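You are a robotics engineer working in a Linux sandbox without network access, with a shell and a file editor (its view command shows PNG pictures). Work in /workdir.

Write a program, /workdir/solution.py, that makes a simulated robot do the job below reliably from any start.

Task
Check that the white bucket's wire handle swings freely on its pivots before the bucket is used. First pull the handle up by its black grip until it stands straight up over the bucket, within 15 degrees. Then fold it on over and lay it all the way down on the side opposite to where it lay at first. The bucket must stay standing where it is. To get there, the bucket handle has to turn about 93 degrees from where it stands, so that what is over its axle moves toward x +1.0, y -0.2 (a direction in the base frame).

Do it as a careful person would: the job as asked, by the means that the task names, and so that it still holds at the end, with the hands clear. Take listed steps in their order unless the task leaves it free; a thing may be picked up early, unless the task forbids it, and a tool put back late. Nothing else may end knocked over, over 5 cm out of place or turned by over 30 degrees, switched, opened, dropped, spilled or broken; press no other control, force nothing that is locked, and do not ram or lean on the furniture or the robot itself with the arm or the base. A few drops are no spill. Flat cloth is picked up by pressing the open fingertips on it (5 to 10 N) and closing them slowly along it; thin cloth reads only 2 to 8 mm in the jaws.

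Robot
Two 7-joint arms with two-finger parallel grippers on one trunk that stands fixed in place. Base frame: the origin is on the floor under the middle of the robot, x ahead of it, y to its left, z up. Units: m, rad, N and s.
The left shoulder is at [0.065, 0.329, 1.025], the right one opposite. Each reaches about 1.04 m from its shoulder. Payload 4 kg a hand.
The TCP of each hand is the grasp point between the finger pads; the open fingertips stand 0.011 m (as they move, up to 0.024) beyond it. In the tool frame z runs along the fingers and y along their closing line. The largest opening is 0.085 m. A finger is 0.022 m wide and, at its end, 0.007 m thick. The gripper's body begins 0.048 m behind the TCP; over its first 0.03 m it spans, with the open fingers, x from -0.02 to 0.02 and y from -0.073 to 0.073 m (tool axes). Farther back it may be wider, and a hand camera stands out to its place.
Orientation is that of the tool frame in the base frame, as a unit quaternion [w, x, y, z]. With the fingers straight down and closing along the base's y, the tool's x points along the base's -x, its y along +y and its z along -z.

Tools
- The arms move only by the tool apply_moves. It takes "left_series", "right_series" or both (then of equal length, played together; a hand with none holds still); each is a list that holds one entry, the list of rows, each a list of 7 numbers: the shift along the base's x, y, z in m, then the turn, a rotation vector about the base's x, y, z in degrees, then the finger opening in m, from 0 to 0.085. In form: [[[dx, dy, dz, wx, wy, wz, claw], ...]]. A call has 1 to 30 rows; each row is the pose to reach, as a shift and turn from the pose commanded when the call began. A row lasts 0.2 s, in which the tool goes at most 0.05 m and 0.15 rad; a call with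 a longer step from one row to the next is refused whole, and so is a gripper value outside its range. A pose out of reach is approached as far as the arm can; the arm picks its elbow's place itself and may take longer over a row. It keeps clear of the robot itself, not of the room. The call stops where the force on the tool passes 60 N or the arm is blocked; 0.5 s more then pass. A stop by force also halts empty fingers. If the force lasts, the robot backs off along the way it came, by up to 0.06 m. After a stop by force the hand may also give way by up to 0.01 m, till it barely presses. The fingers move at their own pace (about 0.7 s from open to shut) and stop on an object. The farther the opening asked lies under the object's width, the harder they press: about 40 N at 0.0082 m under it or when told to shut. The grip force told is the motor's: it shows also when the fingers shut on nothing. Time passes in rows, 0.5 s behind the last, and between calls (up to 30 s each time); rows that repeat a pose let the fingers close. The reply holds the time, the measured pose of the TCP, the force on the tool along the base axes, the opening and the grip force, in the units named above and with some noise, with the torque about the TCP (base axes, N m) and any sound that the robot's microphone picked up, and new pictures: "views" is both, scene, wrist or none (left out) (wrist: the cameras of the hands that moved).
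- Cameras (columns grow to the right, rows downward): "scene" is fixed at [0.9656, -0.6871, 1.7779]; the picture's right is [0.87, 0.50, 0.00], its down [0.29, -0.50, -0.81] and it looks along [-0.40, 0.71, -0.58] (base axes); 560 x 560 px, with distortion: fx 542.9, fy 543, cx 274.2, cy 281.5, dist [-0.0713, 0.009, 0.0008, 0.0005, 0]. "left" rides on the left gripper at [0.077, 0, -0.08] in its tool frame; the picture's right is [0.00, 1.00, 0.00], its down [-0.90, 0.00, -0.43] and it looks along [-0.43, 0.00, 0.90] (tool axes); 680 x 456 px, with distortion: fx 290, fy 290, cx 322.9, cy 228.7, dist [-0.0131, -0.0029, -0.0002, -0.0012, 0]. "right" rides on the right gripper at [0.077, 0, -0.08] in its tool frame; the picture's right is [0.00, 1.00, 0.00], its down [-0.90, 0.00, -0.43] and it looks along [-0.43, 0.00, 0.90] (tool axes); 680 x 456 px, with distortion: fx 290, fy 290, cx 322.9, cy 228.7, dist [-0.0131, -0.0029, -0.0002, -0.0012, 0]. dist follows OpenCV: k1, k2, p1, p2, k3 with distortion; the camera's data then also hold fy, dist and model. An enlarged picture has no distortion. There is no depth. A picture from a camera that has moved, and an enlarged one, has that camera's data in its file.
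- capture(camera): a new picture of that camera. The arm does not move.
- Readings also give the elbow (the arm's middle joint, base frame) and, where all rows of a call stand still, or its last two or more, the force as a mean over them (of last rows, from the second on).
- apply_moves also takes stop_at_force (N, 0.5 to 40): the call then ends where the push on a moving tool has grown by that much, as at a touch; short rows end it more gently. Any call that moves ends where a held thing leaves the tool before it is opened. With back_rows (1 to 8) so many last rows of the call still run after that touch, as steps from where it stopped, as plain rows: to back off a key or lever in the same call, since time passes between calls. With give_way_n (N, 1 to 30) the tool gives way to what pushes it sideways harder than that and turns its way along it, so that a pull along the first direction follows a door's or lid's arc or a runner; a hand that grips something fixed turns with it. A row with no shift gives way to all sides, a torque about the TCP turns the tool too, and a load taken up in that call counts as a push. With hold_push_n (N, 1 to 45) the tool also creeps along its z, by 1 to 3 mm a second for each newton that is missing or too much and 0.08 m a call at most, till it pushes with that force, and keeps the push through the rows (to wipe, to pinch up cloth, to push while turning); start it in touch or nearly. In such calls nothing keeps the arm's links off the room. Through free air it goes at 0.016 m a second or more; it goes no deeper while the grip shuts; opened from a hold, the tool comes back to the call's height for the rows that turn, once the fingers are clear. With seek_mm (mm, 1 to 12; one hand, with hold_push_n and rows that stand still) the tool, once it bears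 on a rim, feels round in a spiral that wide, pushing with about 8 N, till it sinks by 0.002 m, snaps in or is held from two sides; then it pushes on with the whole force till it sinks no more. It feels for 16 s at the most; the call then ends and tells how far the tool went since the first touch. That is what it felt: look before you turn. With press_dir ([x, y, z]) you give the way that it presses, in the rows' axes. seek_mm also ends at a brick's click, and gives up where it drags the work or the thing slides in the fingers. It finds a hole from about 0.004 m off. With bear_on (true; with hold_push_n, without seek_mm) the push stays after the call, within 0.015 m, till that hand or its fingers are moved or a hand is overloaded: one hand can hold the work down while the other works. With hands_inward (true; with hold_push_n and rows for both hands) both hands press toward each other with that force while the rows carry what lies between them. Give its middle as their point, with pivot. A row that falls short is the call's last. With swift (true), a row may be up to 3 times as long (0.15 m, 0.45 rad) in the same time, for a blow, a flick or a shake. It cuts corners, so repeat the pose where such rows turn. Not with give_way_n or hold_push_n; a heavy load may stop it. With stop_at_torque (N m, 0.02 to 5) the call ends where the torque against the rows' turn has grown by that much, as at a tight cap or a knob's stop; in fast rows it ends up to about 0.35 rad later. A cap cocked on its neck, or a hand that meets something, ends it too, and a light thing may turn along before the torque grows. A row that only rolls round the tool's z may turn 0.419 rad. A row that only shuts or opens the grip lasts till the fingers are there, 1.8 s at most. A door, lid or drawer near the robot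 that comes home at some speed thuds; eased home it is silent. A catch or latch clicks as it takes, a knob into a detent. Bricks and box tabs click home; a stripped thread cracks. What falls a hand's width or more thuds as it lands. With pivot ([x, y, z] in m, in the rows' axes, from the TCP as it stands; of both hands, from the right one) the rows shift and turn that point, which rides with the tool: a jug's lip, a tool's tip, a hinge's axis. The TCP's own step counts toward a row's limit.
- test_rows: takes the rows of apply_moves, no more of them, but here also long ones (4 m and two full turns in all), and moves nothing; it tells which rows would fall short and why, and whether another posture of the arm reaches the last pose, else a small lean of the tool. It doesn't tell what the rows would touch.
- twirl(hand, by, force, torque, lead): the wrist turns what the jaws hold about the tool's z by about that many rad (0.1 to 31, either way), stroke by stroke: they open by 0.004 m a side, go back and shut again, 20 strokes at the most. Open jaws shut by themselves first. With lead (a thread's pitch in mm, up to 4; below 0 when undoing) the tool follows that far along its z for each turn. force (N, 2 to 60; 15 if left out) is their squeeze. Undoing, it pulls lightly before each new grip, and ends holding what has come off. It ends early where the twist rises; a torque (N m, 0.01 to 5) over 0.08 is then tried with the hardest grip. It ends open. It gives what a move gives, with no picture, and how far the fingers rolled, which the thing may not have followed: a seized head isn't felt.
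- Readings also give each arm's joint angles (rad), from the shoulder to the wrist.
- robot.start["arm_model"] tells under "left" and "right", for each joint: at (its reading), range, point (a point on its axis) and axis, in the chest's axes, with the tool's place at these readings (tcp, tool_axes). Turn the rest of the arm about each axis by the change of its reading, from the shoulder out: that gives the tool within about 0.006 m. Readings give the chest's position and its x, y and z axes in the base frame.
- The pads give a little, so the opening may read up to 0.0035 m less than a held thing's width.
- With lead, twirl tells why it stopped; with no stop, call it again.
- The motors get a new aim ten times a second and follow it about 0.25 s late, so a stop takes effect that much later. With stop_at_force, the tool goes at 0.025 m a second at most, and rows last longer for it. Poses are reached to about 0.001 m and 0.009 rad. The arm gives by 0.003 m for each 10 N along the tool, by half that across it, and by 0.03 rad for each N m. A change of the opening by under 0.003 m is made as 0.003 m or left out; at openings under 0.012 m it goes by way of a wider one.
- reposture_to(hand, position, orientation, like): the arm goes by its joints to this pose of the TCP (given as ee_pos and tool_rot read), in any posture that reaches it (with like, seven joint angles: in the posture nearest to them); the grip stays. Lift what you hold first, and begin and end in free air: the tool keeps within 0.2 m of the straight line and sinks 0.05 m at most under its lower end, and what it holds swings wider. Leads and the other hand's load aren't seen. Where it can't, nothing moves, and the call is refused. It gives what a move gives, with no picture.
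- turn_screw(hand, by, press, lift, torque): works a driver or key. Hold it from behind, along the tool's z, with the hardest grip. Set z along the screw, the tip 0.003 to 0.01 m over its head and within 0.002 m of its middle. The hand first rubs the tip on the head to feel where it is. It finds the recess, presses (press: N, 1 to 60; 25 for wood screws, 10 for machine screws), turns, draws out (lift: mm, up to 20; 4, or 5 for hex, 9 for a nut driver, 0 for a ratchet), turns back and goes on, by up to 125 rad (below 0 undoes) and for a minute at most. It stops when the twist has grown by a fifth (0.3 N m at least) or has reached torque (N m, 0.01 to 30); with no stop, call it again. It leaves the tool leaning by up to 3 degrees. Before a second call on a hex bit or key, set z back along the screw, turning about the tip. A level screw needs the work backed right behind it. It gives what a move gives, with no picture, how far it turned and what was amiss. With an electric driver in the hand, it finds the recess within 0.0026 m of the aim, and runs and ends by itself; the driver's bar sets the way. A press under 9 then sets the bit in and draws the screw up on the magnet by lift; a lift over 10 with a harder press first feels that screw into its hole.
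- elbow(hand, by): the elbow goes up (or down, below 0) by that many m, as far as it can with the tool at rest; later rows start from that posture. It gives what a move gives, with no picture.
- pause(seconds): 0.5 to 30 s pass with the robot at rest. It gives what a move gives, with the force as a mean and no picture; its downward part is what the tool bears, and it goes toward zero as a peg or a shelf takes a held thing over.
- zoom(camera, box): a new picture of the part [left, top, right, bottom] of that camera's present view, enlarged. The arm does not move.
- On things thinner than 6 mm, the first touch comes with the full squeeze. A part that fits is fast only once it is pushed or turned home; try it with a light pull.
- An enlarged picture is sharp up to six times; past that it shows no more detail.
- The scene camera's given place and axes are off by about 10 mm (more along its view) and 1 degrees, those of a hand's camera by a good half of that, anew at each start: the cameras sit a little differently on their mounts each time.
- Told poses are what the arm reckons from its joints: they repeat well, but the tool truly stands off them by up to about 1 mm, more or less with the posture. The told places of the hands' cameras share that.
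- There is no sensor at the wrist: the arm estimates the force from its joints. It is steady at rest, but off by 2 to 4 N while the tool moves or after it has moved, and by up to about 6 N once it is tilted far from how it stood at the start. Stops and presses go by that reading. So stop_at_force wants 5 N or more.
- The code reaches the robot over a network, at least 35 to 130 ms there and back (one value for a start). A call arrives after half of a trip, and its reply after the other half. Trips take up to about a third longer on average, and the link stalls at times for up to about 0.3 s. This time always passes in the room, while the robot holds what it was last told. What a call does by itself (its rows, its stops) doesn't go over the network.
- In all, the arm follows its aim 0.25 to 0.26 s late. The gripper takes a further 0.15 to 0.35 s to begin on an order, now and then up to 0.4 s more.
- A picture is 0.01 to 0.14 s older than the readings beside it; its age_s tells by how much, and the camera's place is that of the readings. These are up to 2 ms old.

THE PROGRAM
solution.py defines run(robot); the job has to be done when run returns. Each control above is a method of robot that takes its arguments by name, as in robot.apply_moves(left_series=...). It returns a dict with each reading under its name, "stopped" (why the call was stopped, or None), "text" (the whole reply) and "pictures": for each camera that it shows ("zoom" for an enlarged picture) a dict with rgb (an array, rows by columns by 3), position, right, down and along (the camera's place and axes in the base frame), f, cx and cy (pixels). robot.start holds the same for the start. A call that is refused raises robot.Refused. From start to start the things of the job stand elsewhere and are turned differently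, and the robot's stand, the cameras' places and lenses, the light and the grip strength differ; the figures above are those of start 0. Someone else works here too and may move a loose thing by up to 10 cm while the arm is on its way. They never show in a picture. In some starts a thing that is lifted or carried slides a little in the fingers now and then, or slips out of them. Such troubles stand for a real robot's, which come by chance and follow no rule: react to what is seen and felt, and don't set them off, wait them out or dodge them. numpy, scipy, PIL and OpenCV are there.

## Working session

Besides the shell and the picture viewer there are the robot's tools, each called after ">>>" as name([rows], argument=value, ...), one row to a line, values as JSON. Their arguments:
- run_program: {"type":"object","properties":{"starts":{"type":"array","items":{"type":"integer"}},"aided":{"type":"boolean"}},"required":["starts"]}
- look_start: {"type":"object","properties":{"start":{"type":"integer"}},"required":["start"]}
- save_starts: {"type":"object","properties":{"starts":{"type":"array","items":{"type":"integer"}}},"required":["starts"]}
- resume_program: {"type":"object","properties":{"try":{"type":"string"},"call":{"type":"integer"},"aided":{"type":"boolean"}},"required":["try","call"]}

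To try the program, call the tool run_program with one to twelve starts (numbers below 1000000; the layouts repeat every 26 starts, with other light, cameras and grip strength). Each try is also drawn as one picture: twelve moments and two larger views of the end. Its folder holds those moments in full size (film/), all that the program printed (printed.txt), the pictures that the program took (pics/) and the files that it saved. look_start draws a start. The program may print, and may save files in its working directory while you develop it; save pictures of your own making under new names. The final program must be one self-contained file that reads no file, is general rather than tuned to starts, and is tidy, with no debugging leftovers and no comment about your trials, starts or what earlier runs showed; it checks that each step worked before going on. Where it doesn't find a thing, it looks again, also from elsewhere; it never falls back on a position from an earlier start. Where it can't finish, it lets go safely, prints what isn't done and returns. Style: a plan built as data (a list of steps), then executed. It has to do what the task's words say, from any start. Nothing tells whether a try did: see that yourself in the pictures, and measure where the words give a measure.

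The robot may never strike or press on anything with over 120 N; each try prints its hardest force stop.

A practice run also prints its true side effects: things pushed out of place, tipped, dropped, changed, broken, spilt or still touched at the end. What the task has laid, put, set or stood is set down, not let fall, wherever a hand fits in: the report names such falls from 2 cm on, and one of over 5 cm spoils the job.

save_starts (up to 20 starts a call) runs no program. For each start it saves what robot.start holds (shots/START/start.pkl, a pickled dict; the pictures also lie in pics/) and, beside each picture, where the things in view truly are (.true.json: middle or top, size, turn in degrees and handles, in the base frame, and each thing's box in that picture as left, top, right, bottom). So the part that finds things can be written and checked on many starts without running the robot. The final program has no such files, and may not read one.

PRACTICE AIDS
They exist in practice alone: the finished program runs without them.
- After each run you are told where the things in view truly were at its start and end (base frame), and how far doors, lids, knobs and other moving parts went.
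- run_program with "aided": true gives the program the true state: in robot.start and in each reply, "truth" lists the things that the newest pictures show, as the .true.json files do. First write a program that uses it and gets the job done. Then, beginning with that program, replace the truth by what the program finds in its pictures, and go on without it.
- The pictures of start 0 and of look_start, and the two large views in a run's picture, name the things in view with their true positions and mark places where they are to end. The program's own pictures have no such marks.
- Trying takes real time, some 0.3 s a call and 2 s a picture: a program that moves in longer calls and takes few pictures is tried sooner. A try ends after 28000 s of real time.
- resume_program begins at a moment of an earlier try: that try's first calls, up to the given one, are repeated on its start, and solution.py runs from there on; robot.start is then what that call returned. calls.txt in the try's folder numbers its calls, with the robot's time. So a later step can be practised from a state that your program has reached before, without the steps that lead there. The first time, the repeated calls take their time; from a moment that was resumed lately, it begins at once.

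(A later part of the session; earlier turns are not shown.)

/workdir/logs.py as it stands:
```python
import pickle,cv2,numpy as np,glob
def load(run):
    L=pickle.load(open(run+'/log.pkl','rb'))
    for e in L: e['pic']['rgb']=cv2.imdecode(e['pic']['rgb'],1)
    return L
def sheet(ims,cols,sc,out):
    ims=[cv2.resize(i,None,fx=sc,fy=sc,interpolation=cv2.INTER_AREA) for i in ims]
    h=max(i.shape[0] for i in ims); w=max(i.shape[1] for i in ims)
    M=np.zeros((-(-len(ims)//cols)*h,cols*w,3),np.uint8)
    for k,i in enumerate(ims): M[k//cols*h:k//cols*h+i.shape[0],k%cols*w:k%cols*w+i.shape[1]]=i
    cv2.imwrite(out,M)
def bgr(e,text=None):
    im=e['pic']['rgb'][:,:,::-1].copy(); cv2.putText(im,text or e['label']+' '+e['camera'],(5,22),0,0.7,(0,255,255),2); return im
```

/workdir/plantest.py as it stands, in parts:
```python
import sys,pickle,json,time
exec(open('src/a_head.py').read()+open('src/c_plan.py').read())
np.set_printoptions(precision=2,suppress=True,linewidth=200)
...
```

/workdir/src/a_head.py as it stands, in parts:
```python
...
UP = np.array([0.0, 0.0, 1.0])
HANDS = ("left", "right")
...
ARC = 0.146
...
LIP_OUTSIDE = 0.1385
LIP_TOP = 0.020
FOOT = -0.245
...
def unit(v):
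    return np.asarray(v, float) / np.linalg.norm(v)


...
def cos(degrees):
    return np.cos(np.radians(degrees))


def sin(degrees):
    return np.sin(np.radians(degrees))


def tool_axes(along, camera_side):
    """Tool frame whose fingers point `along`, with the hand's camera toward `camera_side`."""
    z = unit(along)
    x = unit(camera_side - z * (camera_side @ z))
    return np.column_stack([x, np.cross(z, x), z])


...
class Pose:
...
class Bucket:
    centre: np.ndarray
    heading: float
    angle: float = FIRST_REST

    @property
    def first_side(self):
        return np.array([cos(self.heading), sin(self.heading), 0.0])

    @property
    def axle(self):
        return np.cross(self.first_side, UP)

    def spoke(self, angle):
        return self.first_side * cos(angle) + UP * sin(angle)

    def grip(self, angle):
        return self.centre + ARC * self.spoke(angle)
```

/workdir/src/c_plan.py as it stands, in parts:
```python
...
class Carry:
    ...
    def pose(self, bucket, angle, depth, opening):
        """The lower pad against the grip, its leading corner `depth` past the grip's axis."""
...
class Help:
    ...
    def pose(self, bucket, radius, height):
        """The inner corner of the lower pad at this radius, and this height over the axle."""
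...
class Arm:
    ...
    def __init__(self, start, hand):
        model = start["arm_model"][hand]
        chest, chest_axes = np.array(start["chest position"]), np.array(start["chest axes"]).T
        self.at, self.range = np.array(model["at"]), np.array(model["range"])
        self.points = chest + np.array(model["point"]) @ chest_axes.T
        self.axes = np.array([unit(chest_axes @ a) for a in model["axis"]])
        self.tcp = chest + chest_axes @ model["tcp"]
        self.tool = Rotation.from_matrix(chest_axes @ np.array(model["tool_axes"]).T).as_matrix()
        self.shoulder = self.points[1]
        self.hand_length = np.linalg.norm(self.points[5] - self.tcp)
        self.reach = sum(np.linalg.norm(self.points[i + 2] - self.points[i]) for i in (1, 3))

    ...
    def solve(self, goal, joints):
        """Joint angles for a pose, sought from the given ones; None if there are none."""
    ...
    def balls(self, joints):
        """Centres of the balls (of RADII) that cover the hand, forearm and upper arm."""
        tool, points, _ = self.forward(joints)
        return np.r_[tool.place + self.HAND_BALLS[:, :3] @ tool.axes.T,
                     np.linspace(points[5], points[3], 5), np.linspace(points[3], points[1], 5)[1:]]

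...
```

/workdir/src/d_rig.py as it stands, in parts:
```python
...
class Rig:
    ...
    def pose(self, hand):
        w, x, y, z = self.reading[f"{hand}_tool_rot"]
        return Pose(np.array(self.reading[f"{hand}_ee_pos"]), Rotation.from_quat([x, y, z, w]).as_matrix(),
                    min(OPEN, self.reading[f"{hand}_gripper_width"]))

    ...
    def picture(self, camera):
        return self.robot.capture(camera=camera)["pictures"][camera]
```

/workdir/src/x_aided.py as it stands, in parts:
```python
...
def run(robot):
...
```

View /tmp/s.png

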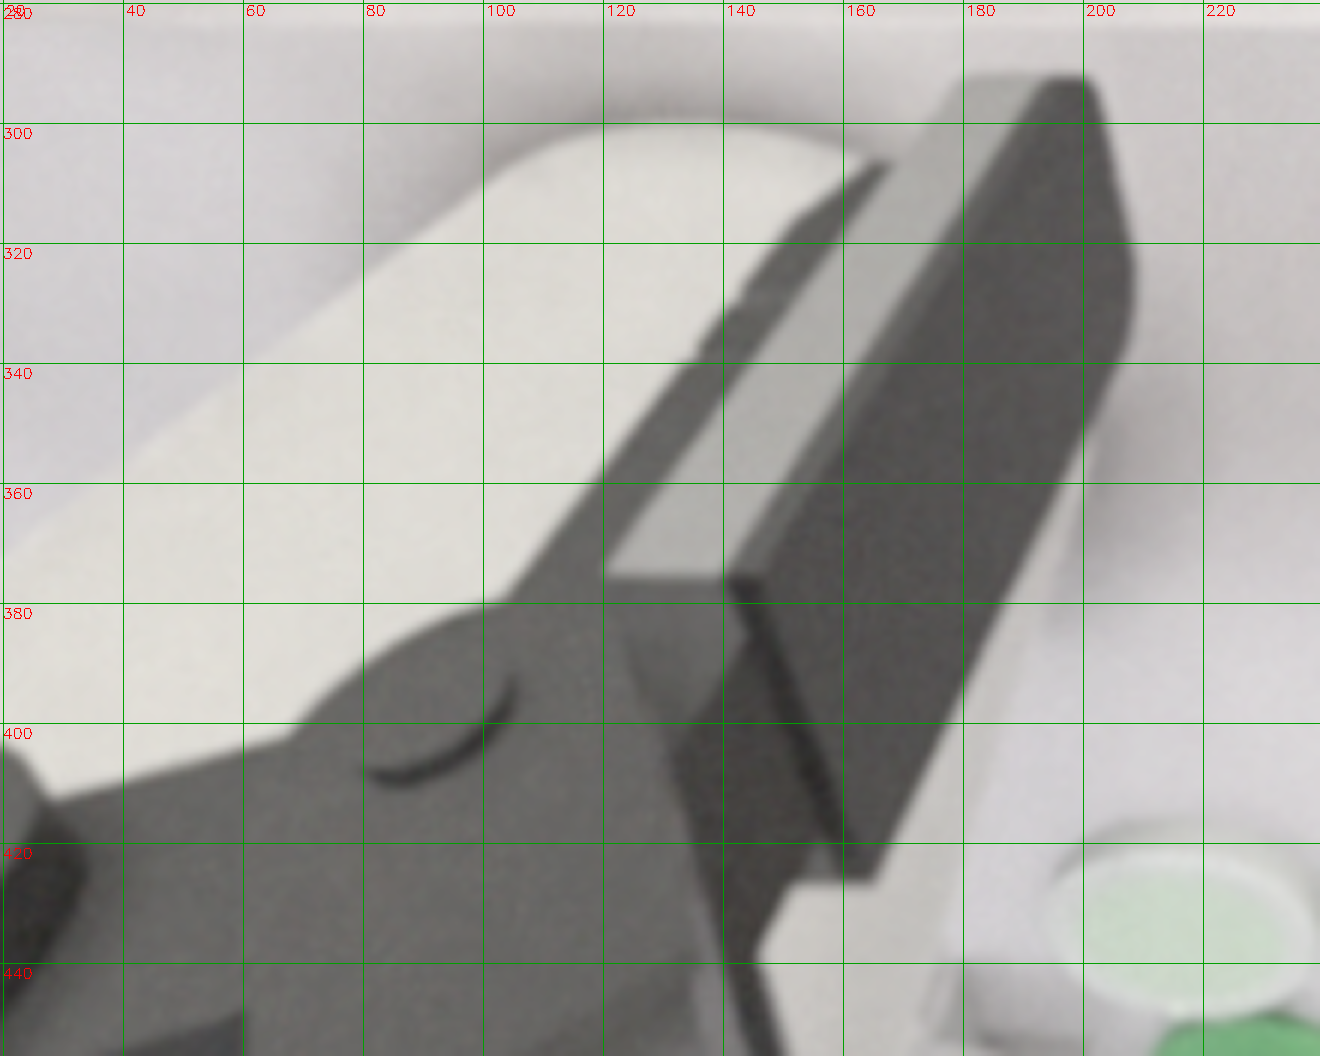

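```bash
cd /workdir && cat > src/b_see.py <<'E'

# ---------------------------------------------------------------- seeing

class View:
    """One picture, freed of distortion, with its camera."""

    def __init__(self, camera, picture):
        self.camera = camera
        self.place = np.array(picture["position"], float)
        self.axes = Rotation.from_matrix(np.column_stack([picture[k] for k in ("right", "down", "along")])).as_matrix()
        self.focal = np.array([picture["f"], picture.get("fy", picture["f"])])
        self.middle = np.array([picture["cx"], picture["cy"]])
        lens = np.r_[np.c_[np.diag(self.focal), self.middle], [[0, 0, 1]]]
        grey = np.asarray(picture["rgb"], np.float32).mean(axis=2)
        grey = cv2.undistort(grey, lens, np.array(picture.get("dist", np.zeros(5)), float))
        self.grey = cv2.GaussianBlur(grey, (0, 0), 0.8)

    def eye(self, mount):
        return self.place + self.axes @ mount[:3]

    def pixels(self, points, mount):
        """`mount` is how the camera truly sits: a shift and a rotation vector in its own axes."""
        local = (points - self.eye(mount)) @ (self.axes @ cv2.Rodrigues(mount[3:])[0])
        return local[..., :2] / np.maximum(local[..., 2:], 1e-3) * self.focal + self.middle

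    def shows(self, pixels, margin=4):
        return np.all((pixels > margin) & (pixels < np.array(self.grey.shape[::-1]) - 1 - margin), axis=-1)

    def shade(self, pixels):
        return map_coordinates(self.grey, [pixels[..., 1], pixels[..., 0]], order=1, mode="nearest")

    def across(self, outline, mount):
        """Where an outline's points show, and the unit step toward their brighter side."""
        at = self.pixels(outline.points, mount)
        along = self.pixels(outline.points + 1e-3 * outline.tangents, mount) - at
        along /= np.linalg.norm(along, axis=-1, keepdims=True) + 1e-9
        return at, np.stack([along[..., 1], -along[..., 0]], axis=-1)

    def contrast(self, outline, mount, width):
        """From -1 to 1 for each point: how clearly an edge runs there, give or take `width` pixels."""
        at, normal = self.across(outline, mount)
        bright, dark = self.shade(at + width * normal), self.shade(at - width * normal)
        step = np.tanh((bright - dark) / (bright + dark + 20) / 0.04)
        return np.where(outline.signed, step, np.abs(step)) * self.shows(at)

    def edges(self, outline, mount, reach):
        """For each point the nearest clear edge within `reach` pixels: (pixel, normal, found)."""
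        at, normal = self.across(outline, mount)
        offsets = np.arange(-reach - 1, reach + 1.01, 0.5)
        line = at[:, None] + offsets[:, None] * normal[:, None]
        beside = 1.5 * normal[:, None, ::-1] * [1, -1]
        profile = sum(self.shade(line + k * beside) for k in (-1, 0, 1)) / 3
        slope = np.gradient(profile, 0.5, axis=1) / (profile.mean(axis=1, keepdims=True) + 10)
        slope = np.where(outline.signed[:, None], slope, np.abs(slope))
        before, here, after = slope[:, :-2], slope[:, 1:-1], slope[:, 2:]
        peaks = np.where((here >= before) & (here > after) & (here > 0.008), here, 0)
        rows, best = np.arange(len(at)), (np.sqrt(peaks) * np.exp(-(offsets[1:-1] / reach) ** 2)).argmax(axis=1)
        before, here, after = before[rows, best], here[rows, best], after[rows, best]
        offset = offsets[1:-1][best] + 0.25 * (after - before) / np.maximum(2 * here - before - after, 1e-9)
        found = (peaks[rows, best] > 0) & self.shows(at, reach + 2)
        return at + np.where(found, offset, 0)[:, None] * normal, normal, found


@dataclass(frozen=True)
class Outline:
    """Points on edges. Where `signed`, the picture is brighter to the left of the tangent."""
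    points: np.ndarray
    tangents: np.ndarray
    signed: np.ndarray

    def __add__(self, other):
        return Outline(*map(np.concatenate, zip(vars(self).values(), vars(other).values())))

    def __getitem__(self, keep):
        return Outline(self.points[keep], self.tangents[keep], self.signed[keep])

    def placed(self, origin, axes=np.eye(3)):
        return Outline(origin + self.points @ axes.T, self.tangents @ axes.T, self.signed)
E
cat > learn_fingers.py <<'E'
exec(open('src/a_head.py').read()+open('src/b_see.py').read())
from logs import *
np.set_printoptions(precision=2,suppress=True,linewidth=200)
CP=np.array([0.077,0,-0.08]); CA=np.column_stack([[0,1,0],[-0.90274,0,-0.43018],[-0.43018,0,0.90274]])
views=[]
for r in sorted(glob.glob('runs/01[5-9]_*')):
    for e in load(r):
        if e['label']=='raised':
            v=View(e['camera'],e['pic']); v.place=CP; v.axes=CA; v.run=r; views.append(v)
v=[v for v in views if v.run.endswith('016_start13')][0]
px=np.array([[181,292],[199,292],[203,297],[208,320],[204,343],[167,422],[163,426.5],[152,426.5],[134,340],[106,376],[64,403],[31,412],[100,380.5],[71,399]])
def back(uv,m,axis,val):
    d=CA@np.r_[(uv-v.middle)/v.focal,1]; e=v.eye(m); return e+d*(val-e[axis])/d[axis]
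def f(t):
    m=np.r_[t,0,0,0]
    return [back(px[0],m,0,.011)[2]-.011,back(px[2],m,1,-.0426)[2]-.011,back(px[3],m,1,-.0426)[2]-.011,back(px[4],m,1,-.0426)[0]+.011,back(px[5],m,1,-.0426)[0]+.011,back(px[6],m,0,-.011)[2]+.0265]
s=least_squares(f,np.zeros(3)); print(s.x*1e3,s.fun*1e3); m=np.r_[s.x,0,0,0]
planes=[(0,.011)]*2+[(1,-.0426)]*4+[(0,-.011)]*2+[(0,.0065)]*2+[(0,.0045)]*2+[(0,.0135)]*2
P=np.array([back(u,m,*p) for u,p in zip(px,planes)]); print(P*1e3)
S0=P.reshape(-1,2,3)[:6]
CNT=[4,6,14,3,8,6]
def outline(S):
    pts=np.concatenate([np.linspace(a,b,n) for (a,b),n in zip(S,CNT)]); t=np.concatenate([[unit(b-a)]*n for (a,b),n in zip(S,CNT)])
    t=t*np.repeat([1,1,1,1,-1,-1],CNT)[:,None]
    return Outline(np.r_[pts,pts*[1,-1,1]],np.r_[t,-t*[1,-1,1]],np.ones(2*len(pts),bool))
O=outline(S0)
g=np.stack(np.meshgrid(np.arange(-16,16.1,1),np.arange(-16,16.1,1),np.arange(-15,15.1,3)),-1).reshape(-1,3)*1e-3
M=[]
for v in views:
    sc=v.contrast(O.placed(-(g@CA.T)[:,None]),np.zeros(6),2).mean(1); M.append(np.r_[g[sc.argmax()],0,0,0]); print(v.run[5:],v.camera,g[sc.argmax()]*1e3,sc.max().round(2))
M=np.array(M); S=S0.copy()
sig=np.r_[[0.005]*3,[0.007]*3]
for reach in (5,3,2,2):
    O=outline(S); E=[v.edges(O,m,reach) for v,m in zip(views,M)]
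    def res(x):
        S=x[:36].reshape(6,2,3); M=x[36:].reshape(-1,6); P=outline(S).points
        return np.concatenate([((v.pixels(P,m)-t)*n).sum(1)*k/0.5 for v,m,(t,n,k) in zip(views,M,E)]+[(M/sig).ravel(),(S-S0).ravel()/0.001])
    s=least_squares(res,np.r_[S.ravel(),M.ravel()],loss='soft_l1',x_scale=1e-3,max_nfev=15); S=s.x[:36].reshape(6,2,3); M=s.x[36:].reshape(-1,6)
    r=s.fun[:len(views)*len(O.points)].reshape(len(views),-1)*0.5; print(reach,np.sqrt((r**2).mean()),np.mean([e[2] for e in E]))
print(S*1e3); print(M*1e3); print(M.mean(0)*1e3,M.std(0)*1e3); print(np.sqrt((r**2).mean(0)))
np.save('fingers.npy',S)
E
time python learn_fingers.py
```

```text
[ 5.34 -3.78 -3.04] [-0.92  0.8   0.72  0.83  0.71 -0.6 ]
[[ 11.   -49.84  10.08]
 [ 11.   -42.84  10.08]
 [  7.2  -42.6   11.8 ]
 [ -4.71 -42.6   11.72]
 [-10.17 -42.6    4.6 ]
 [-10.29 -42.6  -26.19]
 [-11.   -43.54 -27.1 ]
 [-11.   -46.91 -27.1 ]
 [  6.5  -57.75  -9.67]
 [  6.5  -57.97 -23.2 ]
 [  4.5  -65.53 -29.98]
 [  4.5  -72.33 -32.44]
 [ 13.5  -52.75 -29.91]
 [ 13.5  -56.37 -34.93]]
015_start0 left [ 5. -5. -3.] 0.9
015_start0 right [-1. -6. -3.] 0.86
015_start1 left [3. 1. 0.] 0.86
015_start1 right [-3. -1.  3.] 0.89
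016_start10 left [ 5. -2.  0.] 0.92
016_start10 right [-1.  3.  3.] 0.88
016_start12 left [-4. -1.  3.] 0.93
016_start12 right [ 0.  0. -6.] 0.9
016_start13 left [ 3. -3.  0.] 0.86
016_start13 right [-6. -1.  6.] 0.91
016_start14 left [ 2. -4. -6.] 0.86
016_start14 right [-3. -2. -9.] 0.88
016_start17 left [ 3.  1. -3.] 0.95
016_start17 right [ 0. -6.  0.] 0.92
016_start18 left [-1.  1.  9.] 0.88
016_start18 right [ 2.  6. -3.] 0.93
016_start19 left [ 7. -5.  0.] 0.83
016_start19 right [  5.   7. -12.] 0.91
016_start2 left [-2. -1.  6.] 0.84
016_start2 right [2. 2. 3.] 0.87
016_start3 left [-2. -2.  3.] 0.82
016_start3 right [ 0. -3.  3.] 0.96
016_start5 left [-5. -5. -6.] 0.89
016_start5 right [1. 1. 3.] 0.86
016_start6 left [4. 5. 0.] 0.86
016_start6 right [-3.  3.  0.] 0.91
016_start7 left [-6. -4. -6.] 0.94
016_start7 right [-7. -2.  3.] 0.95
5 1.2860421295899613 0.9799651567944251
3 0.5892589106734168 0.9647212543554007
2 0.37150005727864405 0.9294425087108014
2 0.3221935639542552 0.9551393728222997
[[[ 10.04 -49.84   9.69]
  [  9.64 -42.88  10.15]]

 [[  7.21 -43.03  11.63]
  [ -4.69 -43.01  11.74]]

 [[-10.97 -42.98   4.65]
  [-11.27 -43.13 -26.2 ]]

 [[-10.71 -43.55 -26.11]
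  [-10.96 -46.87 -26.22]]

 [[  6.92 -56.55  -9.66]
  [  6.96 -56.6  -23.2 ]]

 [[  6.67 -65.53 -31.88]
  [  5.56 -72.37 -33.14]]]
[[  4.1   -3.65  -3.    11.9    4.22  -3.44]
 [ -2.79  -4.87  -3.58   5.33  21.07   9.89]
 [  2.72   2.18   1.85   3.39   0.67   1.43]
 [ -1.97  -0.38   3.02  -1.08  -5.09   6.48]
 [  4.86  -1.06   0.46   1.47  -0.36  -3.11]
 [ -1.03   4.02   2.52   0.38   3.54  -3.16]
 [ -3.38  -1.5    4.85 -15.65   1.35   7.67]
 [  0.4    0.84  -4.31   2.39  -6.74  -1.88]
 [  3.02  -1.25   2.3    4.29  -3.59  -2.66]
 [ -6.    -0.87   8.55  -6.3   -2.53  -1.23]
 [  1.1   -4.11  -3.44  -4.89   2.45  -3.13]
 [ -3.55  -1.15  -8.6    0.16  -0.95  -4.7 ]
 [  2.86   1.37  -1.88  -3.79   2.08   3.28]
 [ -0.93  -5.57   0.31  -1.68   1.2   -7.35]
 [ -0.63   2.14   9.02   4.24  -3.61  -4.28]
 [  1.73   7.22  -0.93   3.17   3.36  -1.18]
 [  6.62  -3.74   2.28  -0.5    3.88   8.37]
 [  4.41   6.94 -11.33  -3.76   5.05  -0.2 ]
 [ -1.76  -0.51   6.15   5.58   4.34  10.11]
 [  1.05   3.17   2.69   5.78  12.07   7.13]
 [ -1.5   -1.12   2.43   0.89  -1.27  -0.45]
 [  0.01  -4.41   4.29 -16.55  -1.95  -0.7 ]
 [ -3.88  -3.85  -5.58   2.02  -1.15   5.53]
 [  2.11   2.67   2.79  11.83  -3.36   4.97]
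 [  3.34   5.01  -0.93  -5.91  -1.18  -8.18]
 [ -3.96   4.12   0.24   2.91   5.49  -1.83]
 [ -5.65  -3.71  -4.51  -2.92  -2.34  -6.48]
 [ -6.37  -1.71   5.43  -8.45  -3.04   5.2 ]]
[-0.18 -0.13  0.4  -0.21  1.2   0.58] [3.44 3.51 4.71 6.5  5.45 5.24]
[0.22 0.31 0.19 0.24 0.2  0.14 0.12 0.11 0.12 0.13 0.14 0.12 0.13 0.11 0.12 0.16 0.12 0.13 0.21 0.21 0.15 0.22 0.23 0.73 0.25 0.36 0.53 0.27 0.2  0.16 0.13 0.13 0.15 0.2  0.34 0.46 0.63 0.19 0.67
 0.65 0.7  0.29 0.28 0.22 0.21 0.15 0.17 0.14 0.11 0.1  0.12 0.13 0.12 0.12 0.11 0.12 0.11 0.14 0.13 0.42 0.21 0.18 0.47 0.37 0.86 0.37 0.71 0.61 0.28 0.2  0.19 0.17 0.16 0.15 0.12 0.16 0.15 0.15
 0.14 0.58 0.76 0.59]
real	0m16.878s
user	0m23.710s
sys	0m0.515s
```

```bash
cd /workdir && python - <<'E'
s=open('src/a_head.py').read()
s=s.replace('''    def spoke(self, angle):''','''    @property
    def axes(self):
        return np.column_stack([self.first_side, -self.axle, UP])

    def spoke(self, angle):''')
open('src/a_head.py','w').write(s)
E
cat > src/b2_model.py <<'E'


# Edges of an open finger against the room, in mm in the tool frame: from, to, number of points.
FINGER_EDGES = (((10.0, -49.0, 9.7), (9.7, -43.5, 10.1), 4), ((7.2, -43.0, 11.6), (-4.7, -43.0, 11.7), 6),
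                ((-11.0, -43.0, 4.6), (-11.3, -43.1, -24.0), 14), ((-10.7, -43.6, -26.1), (-10.9, -46.0, -26.2), 2),
                ((7.0, -56.6, -23.2), (6.9, -56.6, -9.7), 8), ((5.9, -70.3, -32.8), (6.7, -65.5, -31.9), 4))
HAND_CAMERA = Pose(np.array([0.077, 0.0, -0.08]), np.array([[0, -0.90274, -0.43018], [1, 0, 0], [0, -0.43018, 0.90274]]))
# Circles on the bucket: radius, height and the radius of their rounding.
CREST, SKIRT, HEEL = (0.1335, 0.0175, 0.0025), (0.138, 0.008, 0.0), (0.105, -0.243, 0.002)
# The grip's outline along its axis: distance from the middle, radius.
BARREL = ((0.0, 0.0102), (0.022, 0.0099), (0.042, 0.009), (0.046, 0.005))


def finger_outline(view):
    points = np.concatenate([np.linspace(a, b, n) for a, b, n in FINGER_EDGES]) / 1000
    tangents = np.concatenate([[unit(np.subtract(b, a))] * n for a, b, n in FINGER_EDGES])
    both = Outline(np.r_[points, points * [1, -1, 1]], np.r_[tangents, tangents * [-1, 1, -1]], np.ones(2 * len(points), bool))
    return both.placed(-HAND_CAMERA.place).placed(view.place, view.axes @ HAND_CAMERA.axes.T)


def circle_outline(eye, circle, side, bearings):
    """The upper (side 1) or lower (side -1) edge of a rounded circle, and whether it faces the eye."""
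    radius, height, rounding = circle
    out = np.column_stack([cos(bearings), sin(bearings), np.zeros(len(bearings))])
    tangents = np.cross(UP, out)
    points = radius * out + height * UP
    normals = np.cross(eye - points, tangents)
    normals /= np.linalg.norm(normals, axis=1, keepdims=True)
    facing = out @ eye > radius
    return points + rounding * normals * (side * np.sign(normals[:, 2:])), tangents, facing


def body_outline(eye, step=4):
    """Edges of the bucket in its own frame, as seen from `eye`."""
    bearings = np.arange(0, 360, step)
    square = (cos(bearings) * eye[0] + sin(bearings) * eye[1] - LIP_OUTSIDE) / np.linalg.norm(eye[:2])
    points, tangents, facing = circle_outline(eye, CREST, 1, bearings)
    crest = Outline(points, -tangents, facing)[np.abs(square) > 0.12]
    points, tangents, facing = circle_outline(eye, SKIRT, -1, bearings)
    skirt = Outline(points, tangents, facing)[square > 0.12]
    points, tangents, facing = circle_outline(eye, HEEL, -1, bearings)
    heel = Outline(points, tangents, facing)[(square > 0.2) & (bearings % (2 * step) == 0)]
    return crest, skirt, heel


def grip_outline(eye, angle, count=48):
    """The grip's silhouette in the bucket's frame, as seen from `eye`."""
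    middle = ARC * np.array([cos(angle), 0, sin(angle)])
    round_by = np.arange(0, 360, 10)
    hull = middle + np.concatenate([np.column_stack([radius * cos(round_by), np.full(36, way * along), radius * sin(round_by)])
                                    for along, radius in BARREL for way in (1, -1)])
    local = (hull - eye) @ tool_axes(middle - eye, np.array([0.3, 0.5, 0.8]))
    flat = local[:, :2] / local[:, 2:]
    order = cv2.convexHull(flat.astype(np.float32), returnPoints=False)[:, 0]
    order = np.r_[order, order[0]]
    way = np.r_[0, np.cumsum(np.linalg.norm(np.diff(flat[order], axis=0), axis=1))]
    at = np.linspace(0, way[-1], count, endpoint=False)
    leg = np.searchsorted(way, at, side="right") - 1
    tangents = hull[order[leg + 1]] - hull[order[leg]]
    points = hull[order[leg]] + tangents * ((at - way[leg]) / (way[leg + 1] - way[leg]))[:, None]
    return Outline(points, tangents / np.linalg.norm(tangents, axis=1, keepdims=True), np.ones(count, bool))
E
cat > vis.py <<'E'
from logs import *
import os
exec(open('src/a_head.py').read()+open('src/b_see.py').read()+open('src/b2_model.py').read())
np.set_printoptions(precision=2,suppress=True,linewidth=200)
SIG=np.r_[[0.004]*3,[0.006]*3]
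def calib(v):
    O=finger_outline(v)
    g=np.stack(np.meshgrid(np.arange(-16,16.1,1),np.arange(-16,16.1,1),np.arange(-15,15.1,3)),-1).reshape(-1,3)*1e-3
    sc=v.contrast(O.placed(-(g@v.axes.T)[:,None]),np.zeros(6),2).mean(1); m=np.r_[g[sc.argmax()],0,0,0]
    for reach in (4,2,2):
        t,n,k=v.edges(O,m,reach)
        m=least_squares(lambda m:np.r_[((v.pixels(O.points,m)-t)*n).sum(1)*k/0.7,m/SIG],m,loss='soft_l1',x_scale=1e-3).x
    return m
def draw(v,O,m,im,sc,col=(0,0,255)):
    at,n=v.across(O,m)
    for a,b,s in zip(at,n,O.signed):
        if not v.shows(a): continue
        p=(a+.5)*sc-.5
        cv2.circle(im,tuple(np.round(p).astype(int)),1,col,-1)
        if s: cv2.line(im,tuple(np.round(p+b*4).astype(int)),tuple(np.round(p+b*9).astype(int)),(0,200,0),1)
def canvas(v,sc): return cv2.cvtColor(cv2.resize(v.grey,None,fx=sc,fy=sc,interpolation=cv2.INTER_CUBIC).clip(0,255).astype(np.uint8),cv2.COLOR_GRAY2BGR)
E
python - <<'E'
exec(open('vis.py').read())
L=load('runs/015_start0'); M={e['camera']:calib(View(e['camera'],e['pic'])) for e in L if e['label']=='raised'}
ims=[]
for lab,cam in (('parked','left'),('waiting','left'),('parked','right'),('look','right')):
    e=[e for e in L if e['label']==lab and e['camera']==cam][0]; v=View(cam,e['pic']); m=M[cam]; b=Bucket(e['centre'],e['heading'])
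    eye=(v.eye(m)-b.centre)@b.axes; im=canvas(v,2)
    for O in (*body_outline(eye),grip_outline(eye,-3)): draw(v,O.placed(b.centre,b.axes),m,im,2)
    draw(v,finger_outline(v),m,im,2)
    ims.append(im[:, :1000] if cam=='left' else im[:,360:])
sheet(ims,2,1,'/tmp/s.png')
E
```

```text
(no output)
```

View /tmp/s.png

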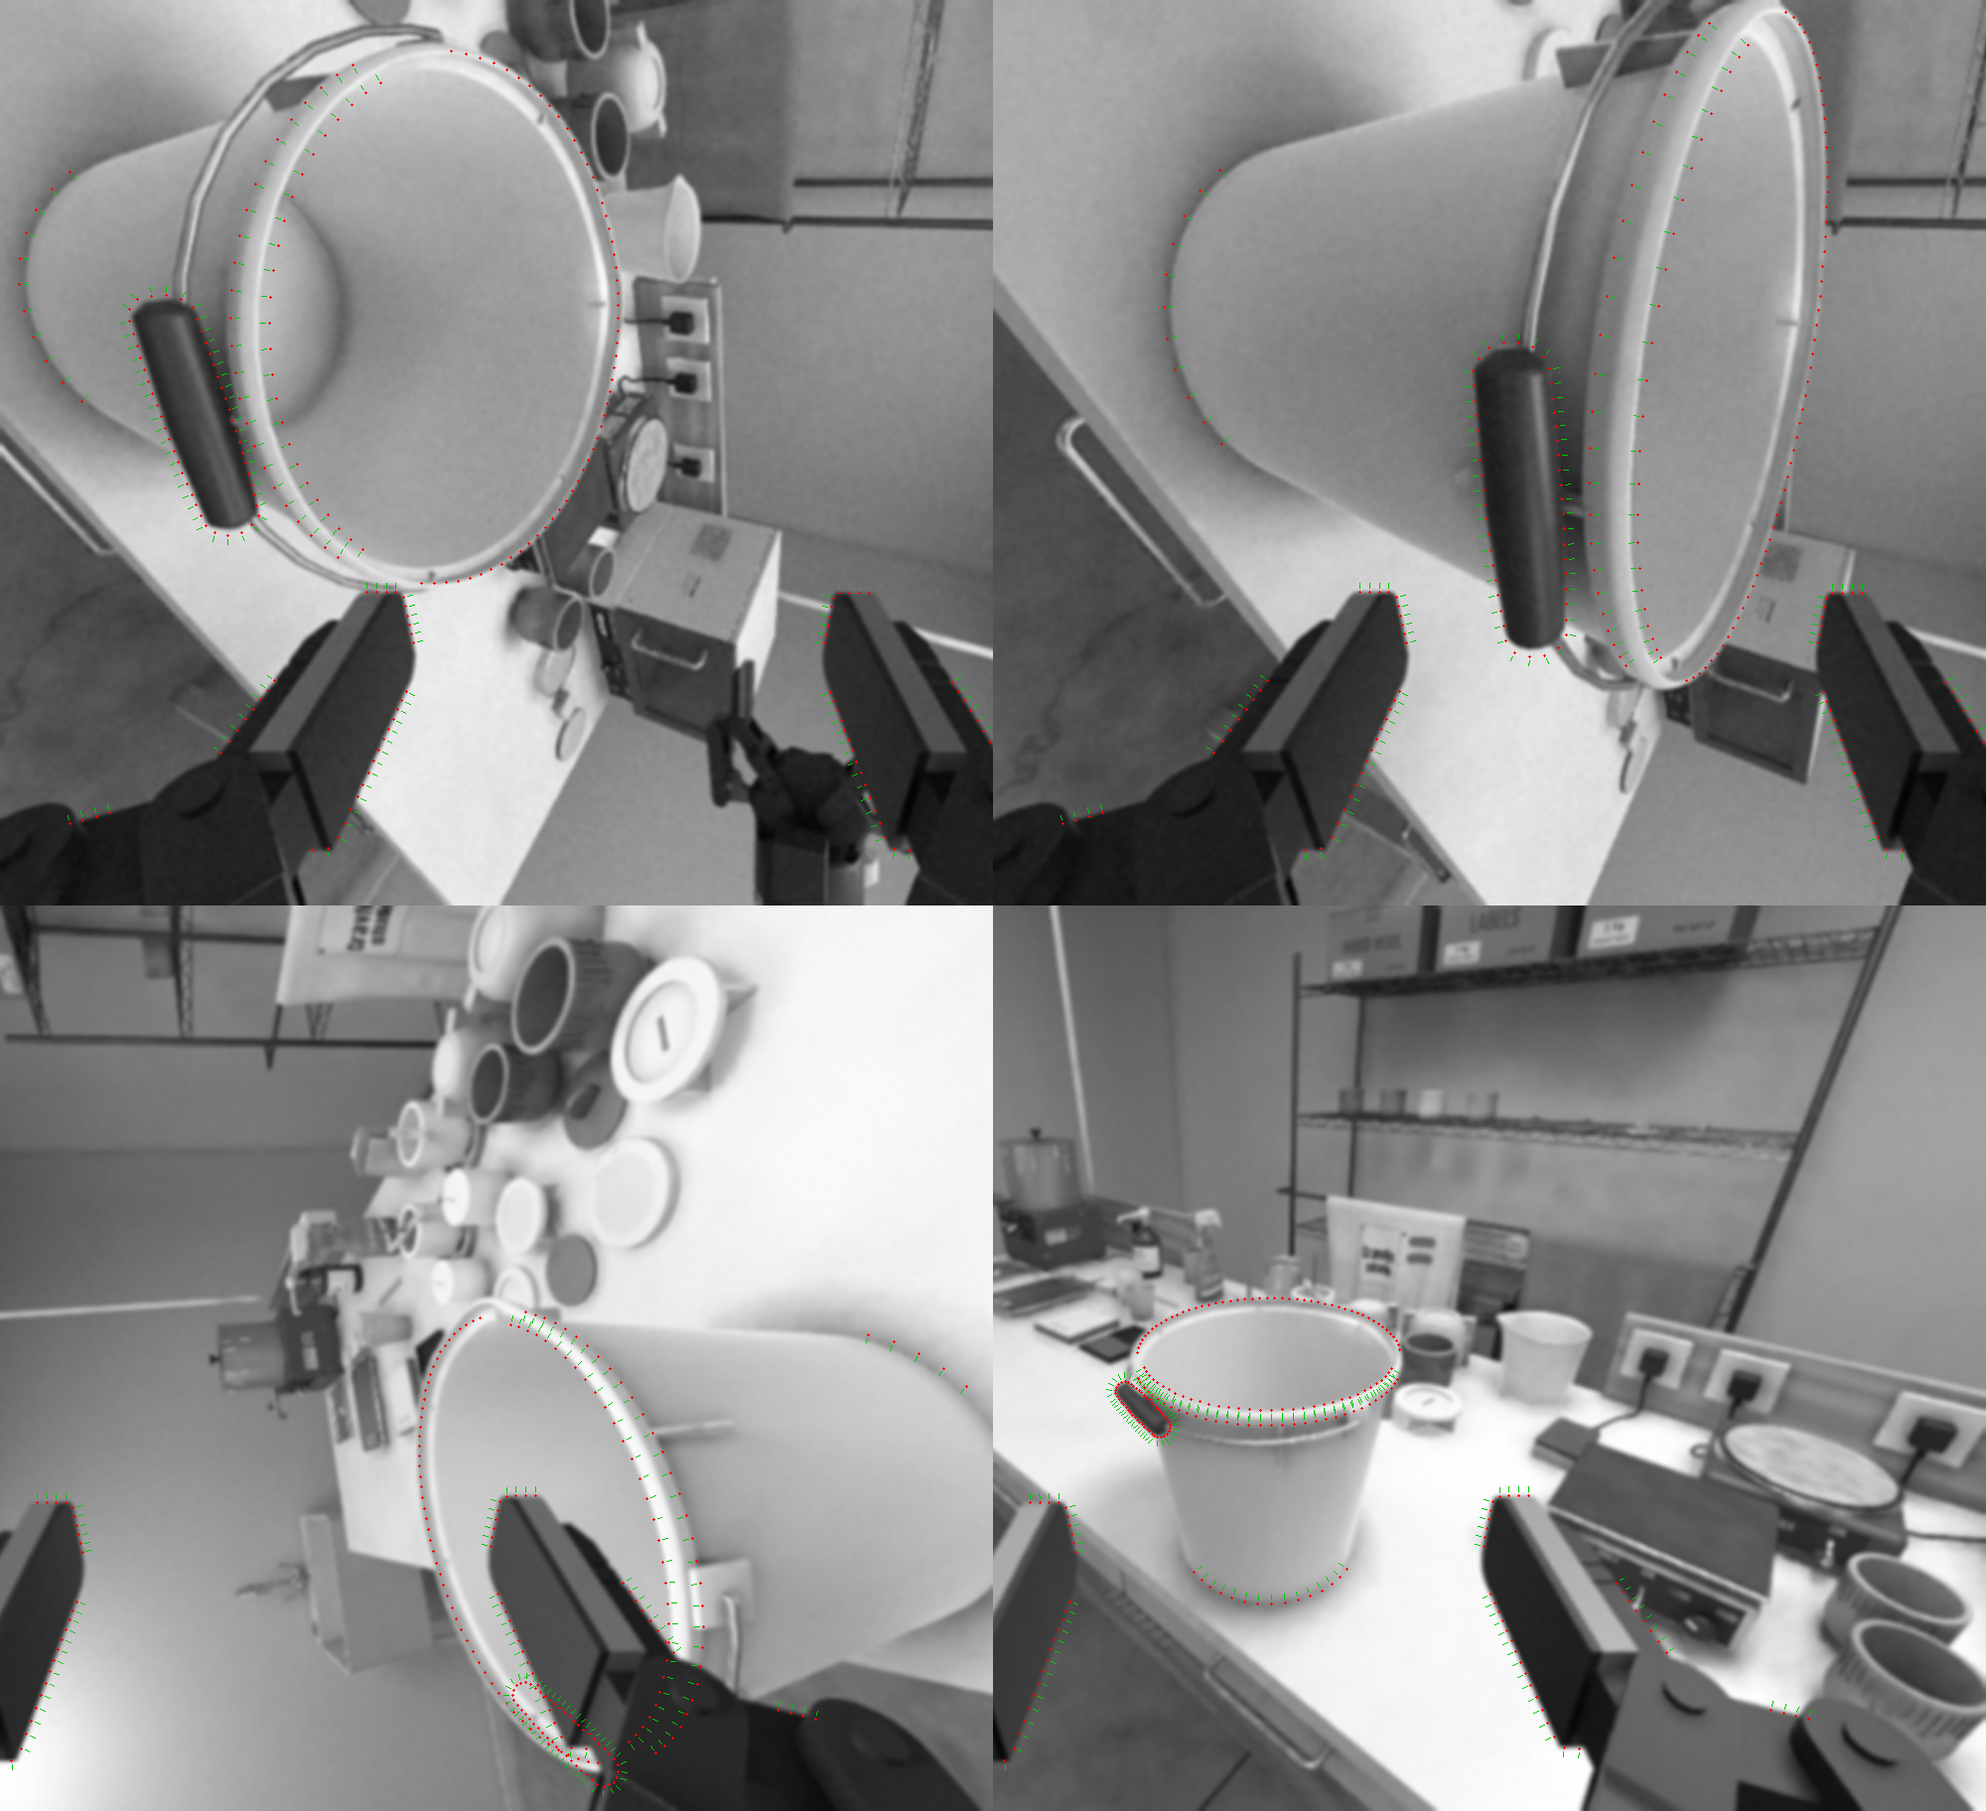

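```bash
cd /workdir && cat > learn_shape.py <<'E'
exec(open('vis.py').read())
import sys
from scipy.sparse import lil_matrix
def hand_balls(pose):
    y=pose.opening/2+0.005
    B=[(0,s*y,z,0.016) for s in (1,-1) for z in (0.008,-0.008,-0.024)]+[(0,s*(y/2+0.035),z,0.028) for s in (1,-1) for z in (-0.04,-0.06)]
    B=np.array(B); return np.c_[pose.place+B[:,:3]@pose.axes.T,B[:,3]]
def hidden(eye,pts,balls):
    d=pts-eye; L=np.linalg.norm(d,axis=1); d=d/L[:,None]; c=balls[:,:3]-eye
    t=np.clip(d@c.T,0,L[:,None]); return (np.linalg.norm(c[None]-t[...,None]*d[:,None],axis=-1)<balls[:,3]).any(1)
def behind_body(eye,pts):
    d=eye-pts; d/=np.linalg.norm(d,axis=1,keepdims=True); q=pts[:,None]+np.linspace(0.004,0.3,60)[:,None]*d[:,None]
    r=np.interp(q[...,2],[FOOT,0.004,0.005,LIP_TOP+.002,LIP_TOP+.003],[0.105,0.132,0.14,0.14,0],left=0)
    return (np.linalg.norm(q[...,:2],axis=-1)<r).any(1)
runs=[]
for r in sorted(glob.glob('runs/01[5-9]_*')):
    L=load(r); V=[]; F={}
    for e in L:
        if e['camera']=='scene': continue
        if e['label']=='raised': F[e['camera']]=View(e['camera'],e['pic'])
        if e['label'] in('look','parked','waiting'):
            v=View(e['camera'],e['pic']); v.label=e['label']; rd=e['reading']; bl=[]
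            for h in HANDS:
                w,x,y,z=rd[h+'_tool_rot']; bl.append(hand_balls(Pose(np.array(rd[h+'_ee_pos']),Rotation.from_quat([x,y,z,w]).as_matrix())))
            v.balls=np.concatenate(bl); V.append(v)
    runs.append(dict(name=r,V=V,F=F,c=L[0]['centre'],h=L[0]['heading'],x=np.r_[np.zeros(4),calib(F['left']),calib(F['right'])]))
# shape: crest3 skirt2 heel2 | grip radial, along scale, arc | finger offset 3
G0=np.array([0.1345,0.0175,0.0025,0.1385,0.007,0.104,-0.243,0,0,0,0,0,0]); G=G0.copy()
GS=np.array([.003,.003,.002,.003,.003,.004,.002,.002,.004,.002,.001,.001,.001])
bear=np.arange(0,360,4)
def parts(G,eye,grip):
    c,tc,fc=circle_outline(eye,G[:3],1,bear); s,ts,fs=circle_outline(eye,(*G[3:5],0),-1,bear); h,th,fh=circle_outline(eye,(*G[5:7],0.002),-1,bear)
    mid=ARC*np.array([cos(-3),0,sin(-3)]); g=(grip.points-mid)*[1+G[7]/0.01,1+G[8]/0.046,1+G[7]/0.01]+mid*(1+G[9]/ARC)
    return Outline(c,-tc,fc)+Outline(s,ts,fs)+Outline(h,th,fh)+Outline(g,grip.tangents,grip.signed)
kind=np.repeat([0,1,2,3],[90,90,90,48])
def mount(x,cam): return x[4:10] if cam=='left' else x[10:16]
def bucket(R,x): return Bucket(R['c']+x[:3],R['h']+np.degrees(x[3]))
def fingers(v,G):
    O=finger_outline(v); T=v.axes@HAND_CAMERA.axes.T; n=len(O.points)//2
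    return Outline(O.points+np.repeat([G[10:13],G[10:13]*[1,-1,1]],n,axis=0)@T.T,O.tangents,O.signed)
def res(R,x,G):
    b=bucket(R,x); out=[]
    for v,eye,grip,(t,n,k) in R['E']:
        out.append(((v.pixels(parts(G,eye,grip).placed(b.centre,b.axes).points,mount(x,v.camera))-t)*n).sum(1)*k/0.7)
    for v,(t,n,k) in R['FE']: out.append(((v.pixels(fingers(v,G).points,mount(x,v.camera))-t)*n).sum(1)*k/0.4)
    return np.concatenate(out)
XS=np.r_[.0004,.0004,.0003,.005,SIG,SIG]
for reach in (7,6,4,3,2.5,2,2):
    H=np.diag(1/GS**2); g=(G-G0)/GS**2; keep=[]
    for R in runs:
        x=R['x']; b=bucket(R,x); R['E']=[]
        for v in R['V']:
            m=mount(x,v.camera); eye=(v.eye(m)-b.centre)@b.axes; grip=grip_outline(eye,-3); O=parts(G,eye,grip)
            sq=(cos(bear)*eye[0]+sin(bear)*eye[1]-LIP_OUTSIDE)/np.linalg.norm(eye[:2]); ns=(np.abs(bear-180)>30)|('spout' in sys.argv)
            ok=np.r_[(np.abs(sq)>0.12)&ns,(sq>0.12)&ns,(sq>0.2)&(bear%8==0),~behind_body(eye,grip.points)]
            gb=np.array([[*(ARC*np.array([cos(-3),0,sin(-3)])+[0,y,0]),0.014] for y in np.linspace(-.04,.04,6)])
            ok[:270]&=~hidden(eye,O.points[:270],gb); O=O.placed(b.centre,b.axes); ok&=~hidden(v.eye(m),O.points,v.balls)
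            t,n,k=v.edges(O,m,reach if v.label!='look' else max(2,reach/2)); R['E'].append((v,eye,grip,(t,n,k&ok)))
        R['FE']=[(v,v.edges(fingers(v,G),mount(x,c),2)) for c,v in R['F'].items()]
        r=res(R,x,G); w=1/(1+r**2/max(1,reach/2)**2)
        Jx=np.array([(res(R,x+d*1e-5,G)-r)/1e-5 for d in np.eye(16)]).T; Jg=np.array([(res(R,x,G+d*1e-5)-r)/1e-5 for d in np.eye(13)]).T
        A=Jx.T@(w[:,None]*Jx)+np.diag(25/XS**2)*np.diag(np.r_[np.ones(4),np.full(12,1/25)]); B=Jx.T@(w[:,None]*Jg); a=Jx.T@(w*r)+x/XS**2*np.r_[np.full(4,25),np.ones(12)]
        H+=Jg.T@(w[:,None]*Jg)-B.T@np.linalg.solve(A,B); g+=Jg.T@(w*r)-B.T@np.linalg.solve(A,a); keep.append((A,B,a))
    dG=-np.linalg.solve(H,g); G=G+dG
    for R,(A,B,a) in zip(runs,keep): R['x']=R['x']-np.linalg.solve(A,a+B@dG)
    print(reach,G*1e3)
for R in runs: print(R['name'],R['x']*1e3)
print('mean',np.mean([R['x'] for R in runs],0)*1e3)
# residuals by kind and view
rows=[]
for R in runs:
    r=res(R,R['x'],G)[:318*len(R['E'])].reshape(-1,318)*0.7
    for (v,eye,grip,(t,n,k)),rr in zip(R['E'],r):
        O=parts(G,eye,grip); d=np.linalg.norm(O.points-eye,axis=1)
        for i in np.flatnonzero(k): rows.append((('look','parked','waiting').index(v.label),kind[i],O.signed[i],rr[i],rr[i]*d[i]/290*1e3,(i%90)*4 if i<270 else abs(O.points[i,1])*1e3))
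rows=np.array(rows)
for l in range(3):
    for k in range(4):
        for s in (0,1):
            q=rows[(rows[:,0]==l)&(rows[:,1]==k)&(rows[:,2]==s)]
            if len(q): print(l,k,s,len(q),np.median(q[:,3]).round(2),(1.48*np.median(np.abs(q[:,3]-np.median(q[:,3])))).round(2))
q=rows[(rows[:,1]==3)&(rows[:,0]>0)]
print([(y,np.median(q[(q[:,5]>=y)&(q[:,5]<y+4),4]).round(2)) for y in range(0,46,4)])
q=rows[(rows[:,1]==0)&(rows[:,0]>0)]
print([(y,float(np.median(q[(q[:,5]>=y)&(q[:,5]<y+12),4]).round(2))) for y in range(0,360,12)])
E
time python learn_shape.py 2>&1 | grep -v Warn
```

```text
  return _methods._mean(a, axis=axis, dtype=dtype,
  ret = ret.dtype.type(ret / rcount)
7 [ 135.79   19.27    1.05  138.11    7.22  102.16 -241.     -0.29   -1.46   -1.     -0.07   -0.03   -0.2 ]
6 [ 136.03   19.33    1.03  137.84    7.11  101.64 -242.06   -0.28   -1.7    -1.12   -0.12   -0.04   -0.12]
4 [ 136.11   19.29    1.1   137.84    7.12  101.57 -242.14   -0.3    -1.73   -1.12   -0.16   -0.04   -0.05]
3 [ 136.15   19.28    1.14  138.      7.25  101.55 -242.11   -0.31   -1.74   -1.13   -0.16   -0.05   -0.01]
2.5 [ 136.19   19.26    1.18  138.23    7.43  101.55 -242.1    -0.31   -1.75   -1.13   -0.15   -0.05    0.01]
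2 [ 136.22   19.22    1.23  138.46    7.59  101.54 -242.1    -0.31   -1.76   -1.13   -0.14   -0.05    0.02]
2 [ 136.25   19.19    1.27  138.58    7.69  101.52 -242.11   -0.31   -1.77   -1.14   -0.14   -0.05    0.02]
runs/015_start0 [-0.08  0.05 -0.22 -1.16  4.45 -3.84 -3.12  8.08  4.44  0.93 -3.15 -5.15 -3.49  1.29 23.16  8.08]
runs/015_start1 [-0.26 -0.07 -0.13 -0.21  2.93  2.08  1.95  1.62 -0.41  2.33 -1.5  -0.69  3.13 -5.63 -8.57  8.06]
runs/016_start10 [-0.13 -0.04  0.24 -1.23  4.89 -1.3   0.57 -1.81 -0.58 -3.09 -1.29  4.29  2.6   2.53  5.66 -4.36]
runs/016_start12 [ -0.14  -0.02   0.11  -0.28  -4.43  -1.75   5.23 -19.27   6.69   1.14   0.5    0.68  -4.19   0.09  -6.77  -0.18]
runs/016_start13 [ -0.05   0.3    0.27  -0.18   3.06  -1.46   2.38   1.04  -3.48  -1.82  -6.44  -1.3    8.67 -12.69   1.66  -2.07]
runs/016_start14 [-0.24  0.12 -0.16 -1.8   1.1  -4.46 -3.32 -9.53  3.91 -1.4  -4.18 -1.64 -8.46 -5.71  3.01 -7.08]
runs/016_start17 [  0.03   0.35  -0.06  -0.24   2.7    1.04  -1.66  -7.73   4.1    3.8   -1.66  -6.05   0.45  -8.17   6.07 -10.05]
runs/016_start18 [-0.08 -0.2  -0.04  1.29 -0.64  1.89  9.1   0.17 -3.26 -3.97  1.94  6.49 -0.7  -6.11  2.48  0.7 ]
runs/016_start19 [  0.15   0.33  -0.22  -2.59   6.78  -3.96   2.48  -3.7    3.92  10.     3.74   6.44 -11.4   -9.85   9.6   -2.2 ]
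runs/016_start2 [ 0.23 -0.2  -0.07  2.2  -2.23 -0.77  6.26  1.44  7.57  8.1   0.86  2.51  2.99 -3.11 13.74  7.01]
runs/016_start3 [  0.13   0.    -0.04   1.48  -1.63  -1.6    2.52  -5.85  -0.14  -0.73  -0.07  -4.86   4.41 -22.61  -0.9   -0.33]
runs/016_start5 [ 0.25  0.18  0.15  0.06 -3.67 -4.25 -5.45 -2.86 -2.37  6.54  1.91  2.37  2.72  7.29 -1.05  5.27]
runs/016_start6 [-0.02  0.07 -0.06 -0.71  3.37  4.82 -0.93 -9.21 -0.88 -7.4  -3.89  3.62  0.39 -3.54  5.12 -1.38]
runs/016_start7 [ -0.22   0.17   0.16  -2.59  -5.57  -3.97  -4.41  -6.39  -2.75  -5.75  -6.22  -1.99   5.52 -12.42  -4.41   5.22]
mean [-0.03  0.07 -0.   -0.43  0.79 -1.25  0.83 -3.86  1.2   0.62 -1.39  0.34  0.19 -5.62  3.49  0.48]
0 0 0 1040 0.05 0.69
0 0 1 859 0.08 0.26
0 1 1 754 -0.08 0.49
0 2 1 431 0.01 0.29
0 3 1 990 0.07 0.33
1 0 0 1000 -0.04 0.79
1 0 1 468 -0.01 0.5
1 1 1 361 0.01 0.65
1 2 1 229 -0.02 0.52
1 3 1 669 -0.03 0.49
2 0 0 507 -0.03 0.8
2 0 1 303 -0.09 0.57
2 1 1 285 0.16 0.82
2 2 1 147 -0.07 0.33
2 3 1 601 -0.01 0.65
[(0, np.float64(-0.26)), (4, np.float64(-0.21)), (8, np.float64(-0.1)), (12, np.float64(-0.01)), (16, np.float64(0.1)), (20, np.float64(0.19)), (24, np.float64(0.14)), (28, np.float64(0.02)), (32, np.float64(0.01)), (36, np.float64(-0.01)), (40, np.float64(-0.02)), (44, np.float64(-0.12))]
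[(0, -0.24), (12, -0.27), (24, -0.13), (36, 0.12), (48, 0.34), (60, 0.03), (72, 0.03), (84, -0.09), (96, 0.04), (108, 0.09), (120, 0.23), (132, 0.32), (144, 0.21), (156, nan), (168, nan), (180, nan), (192, nan), (204, -0.27), (216, -0.21), (228, -0.27), (240, -0.12), (252, 0.0), (264, 0.08), (276, 0.03), (288, -0.0), (300, 0.15), (312, 0.06), (324, -0.05), (336, -0.13), (348, -0.17)]
real	0m13.181s
user	0m12.918s
sys	0m0.620s
```

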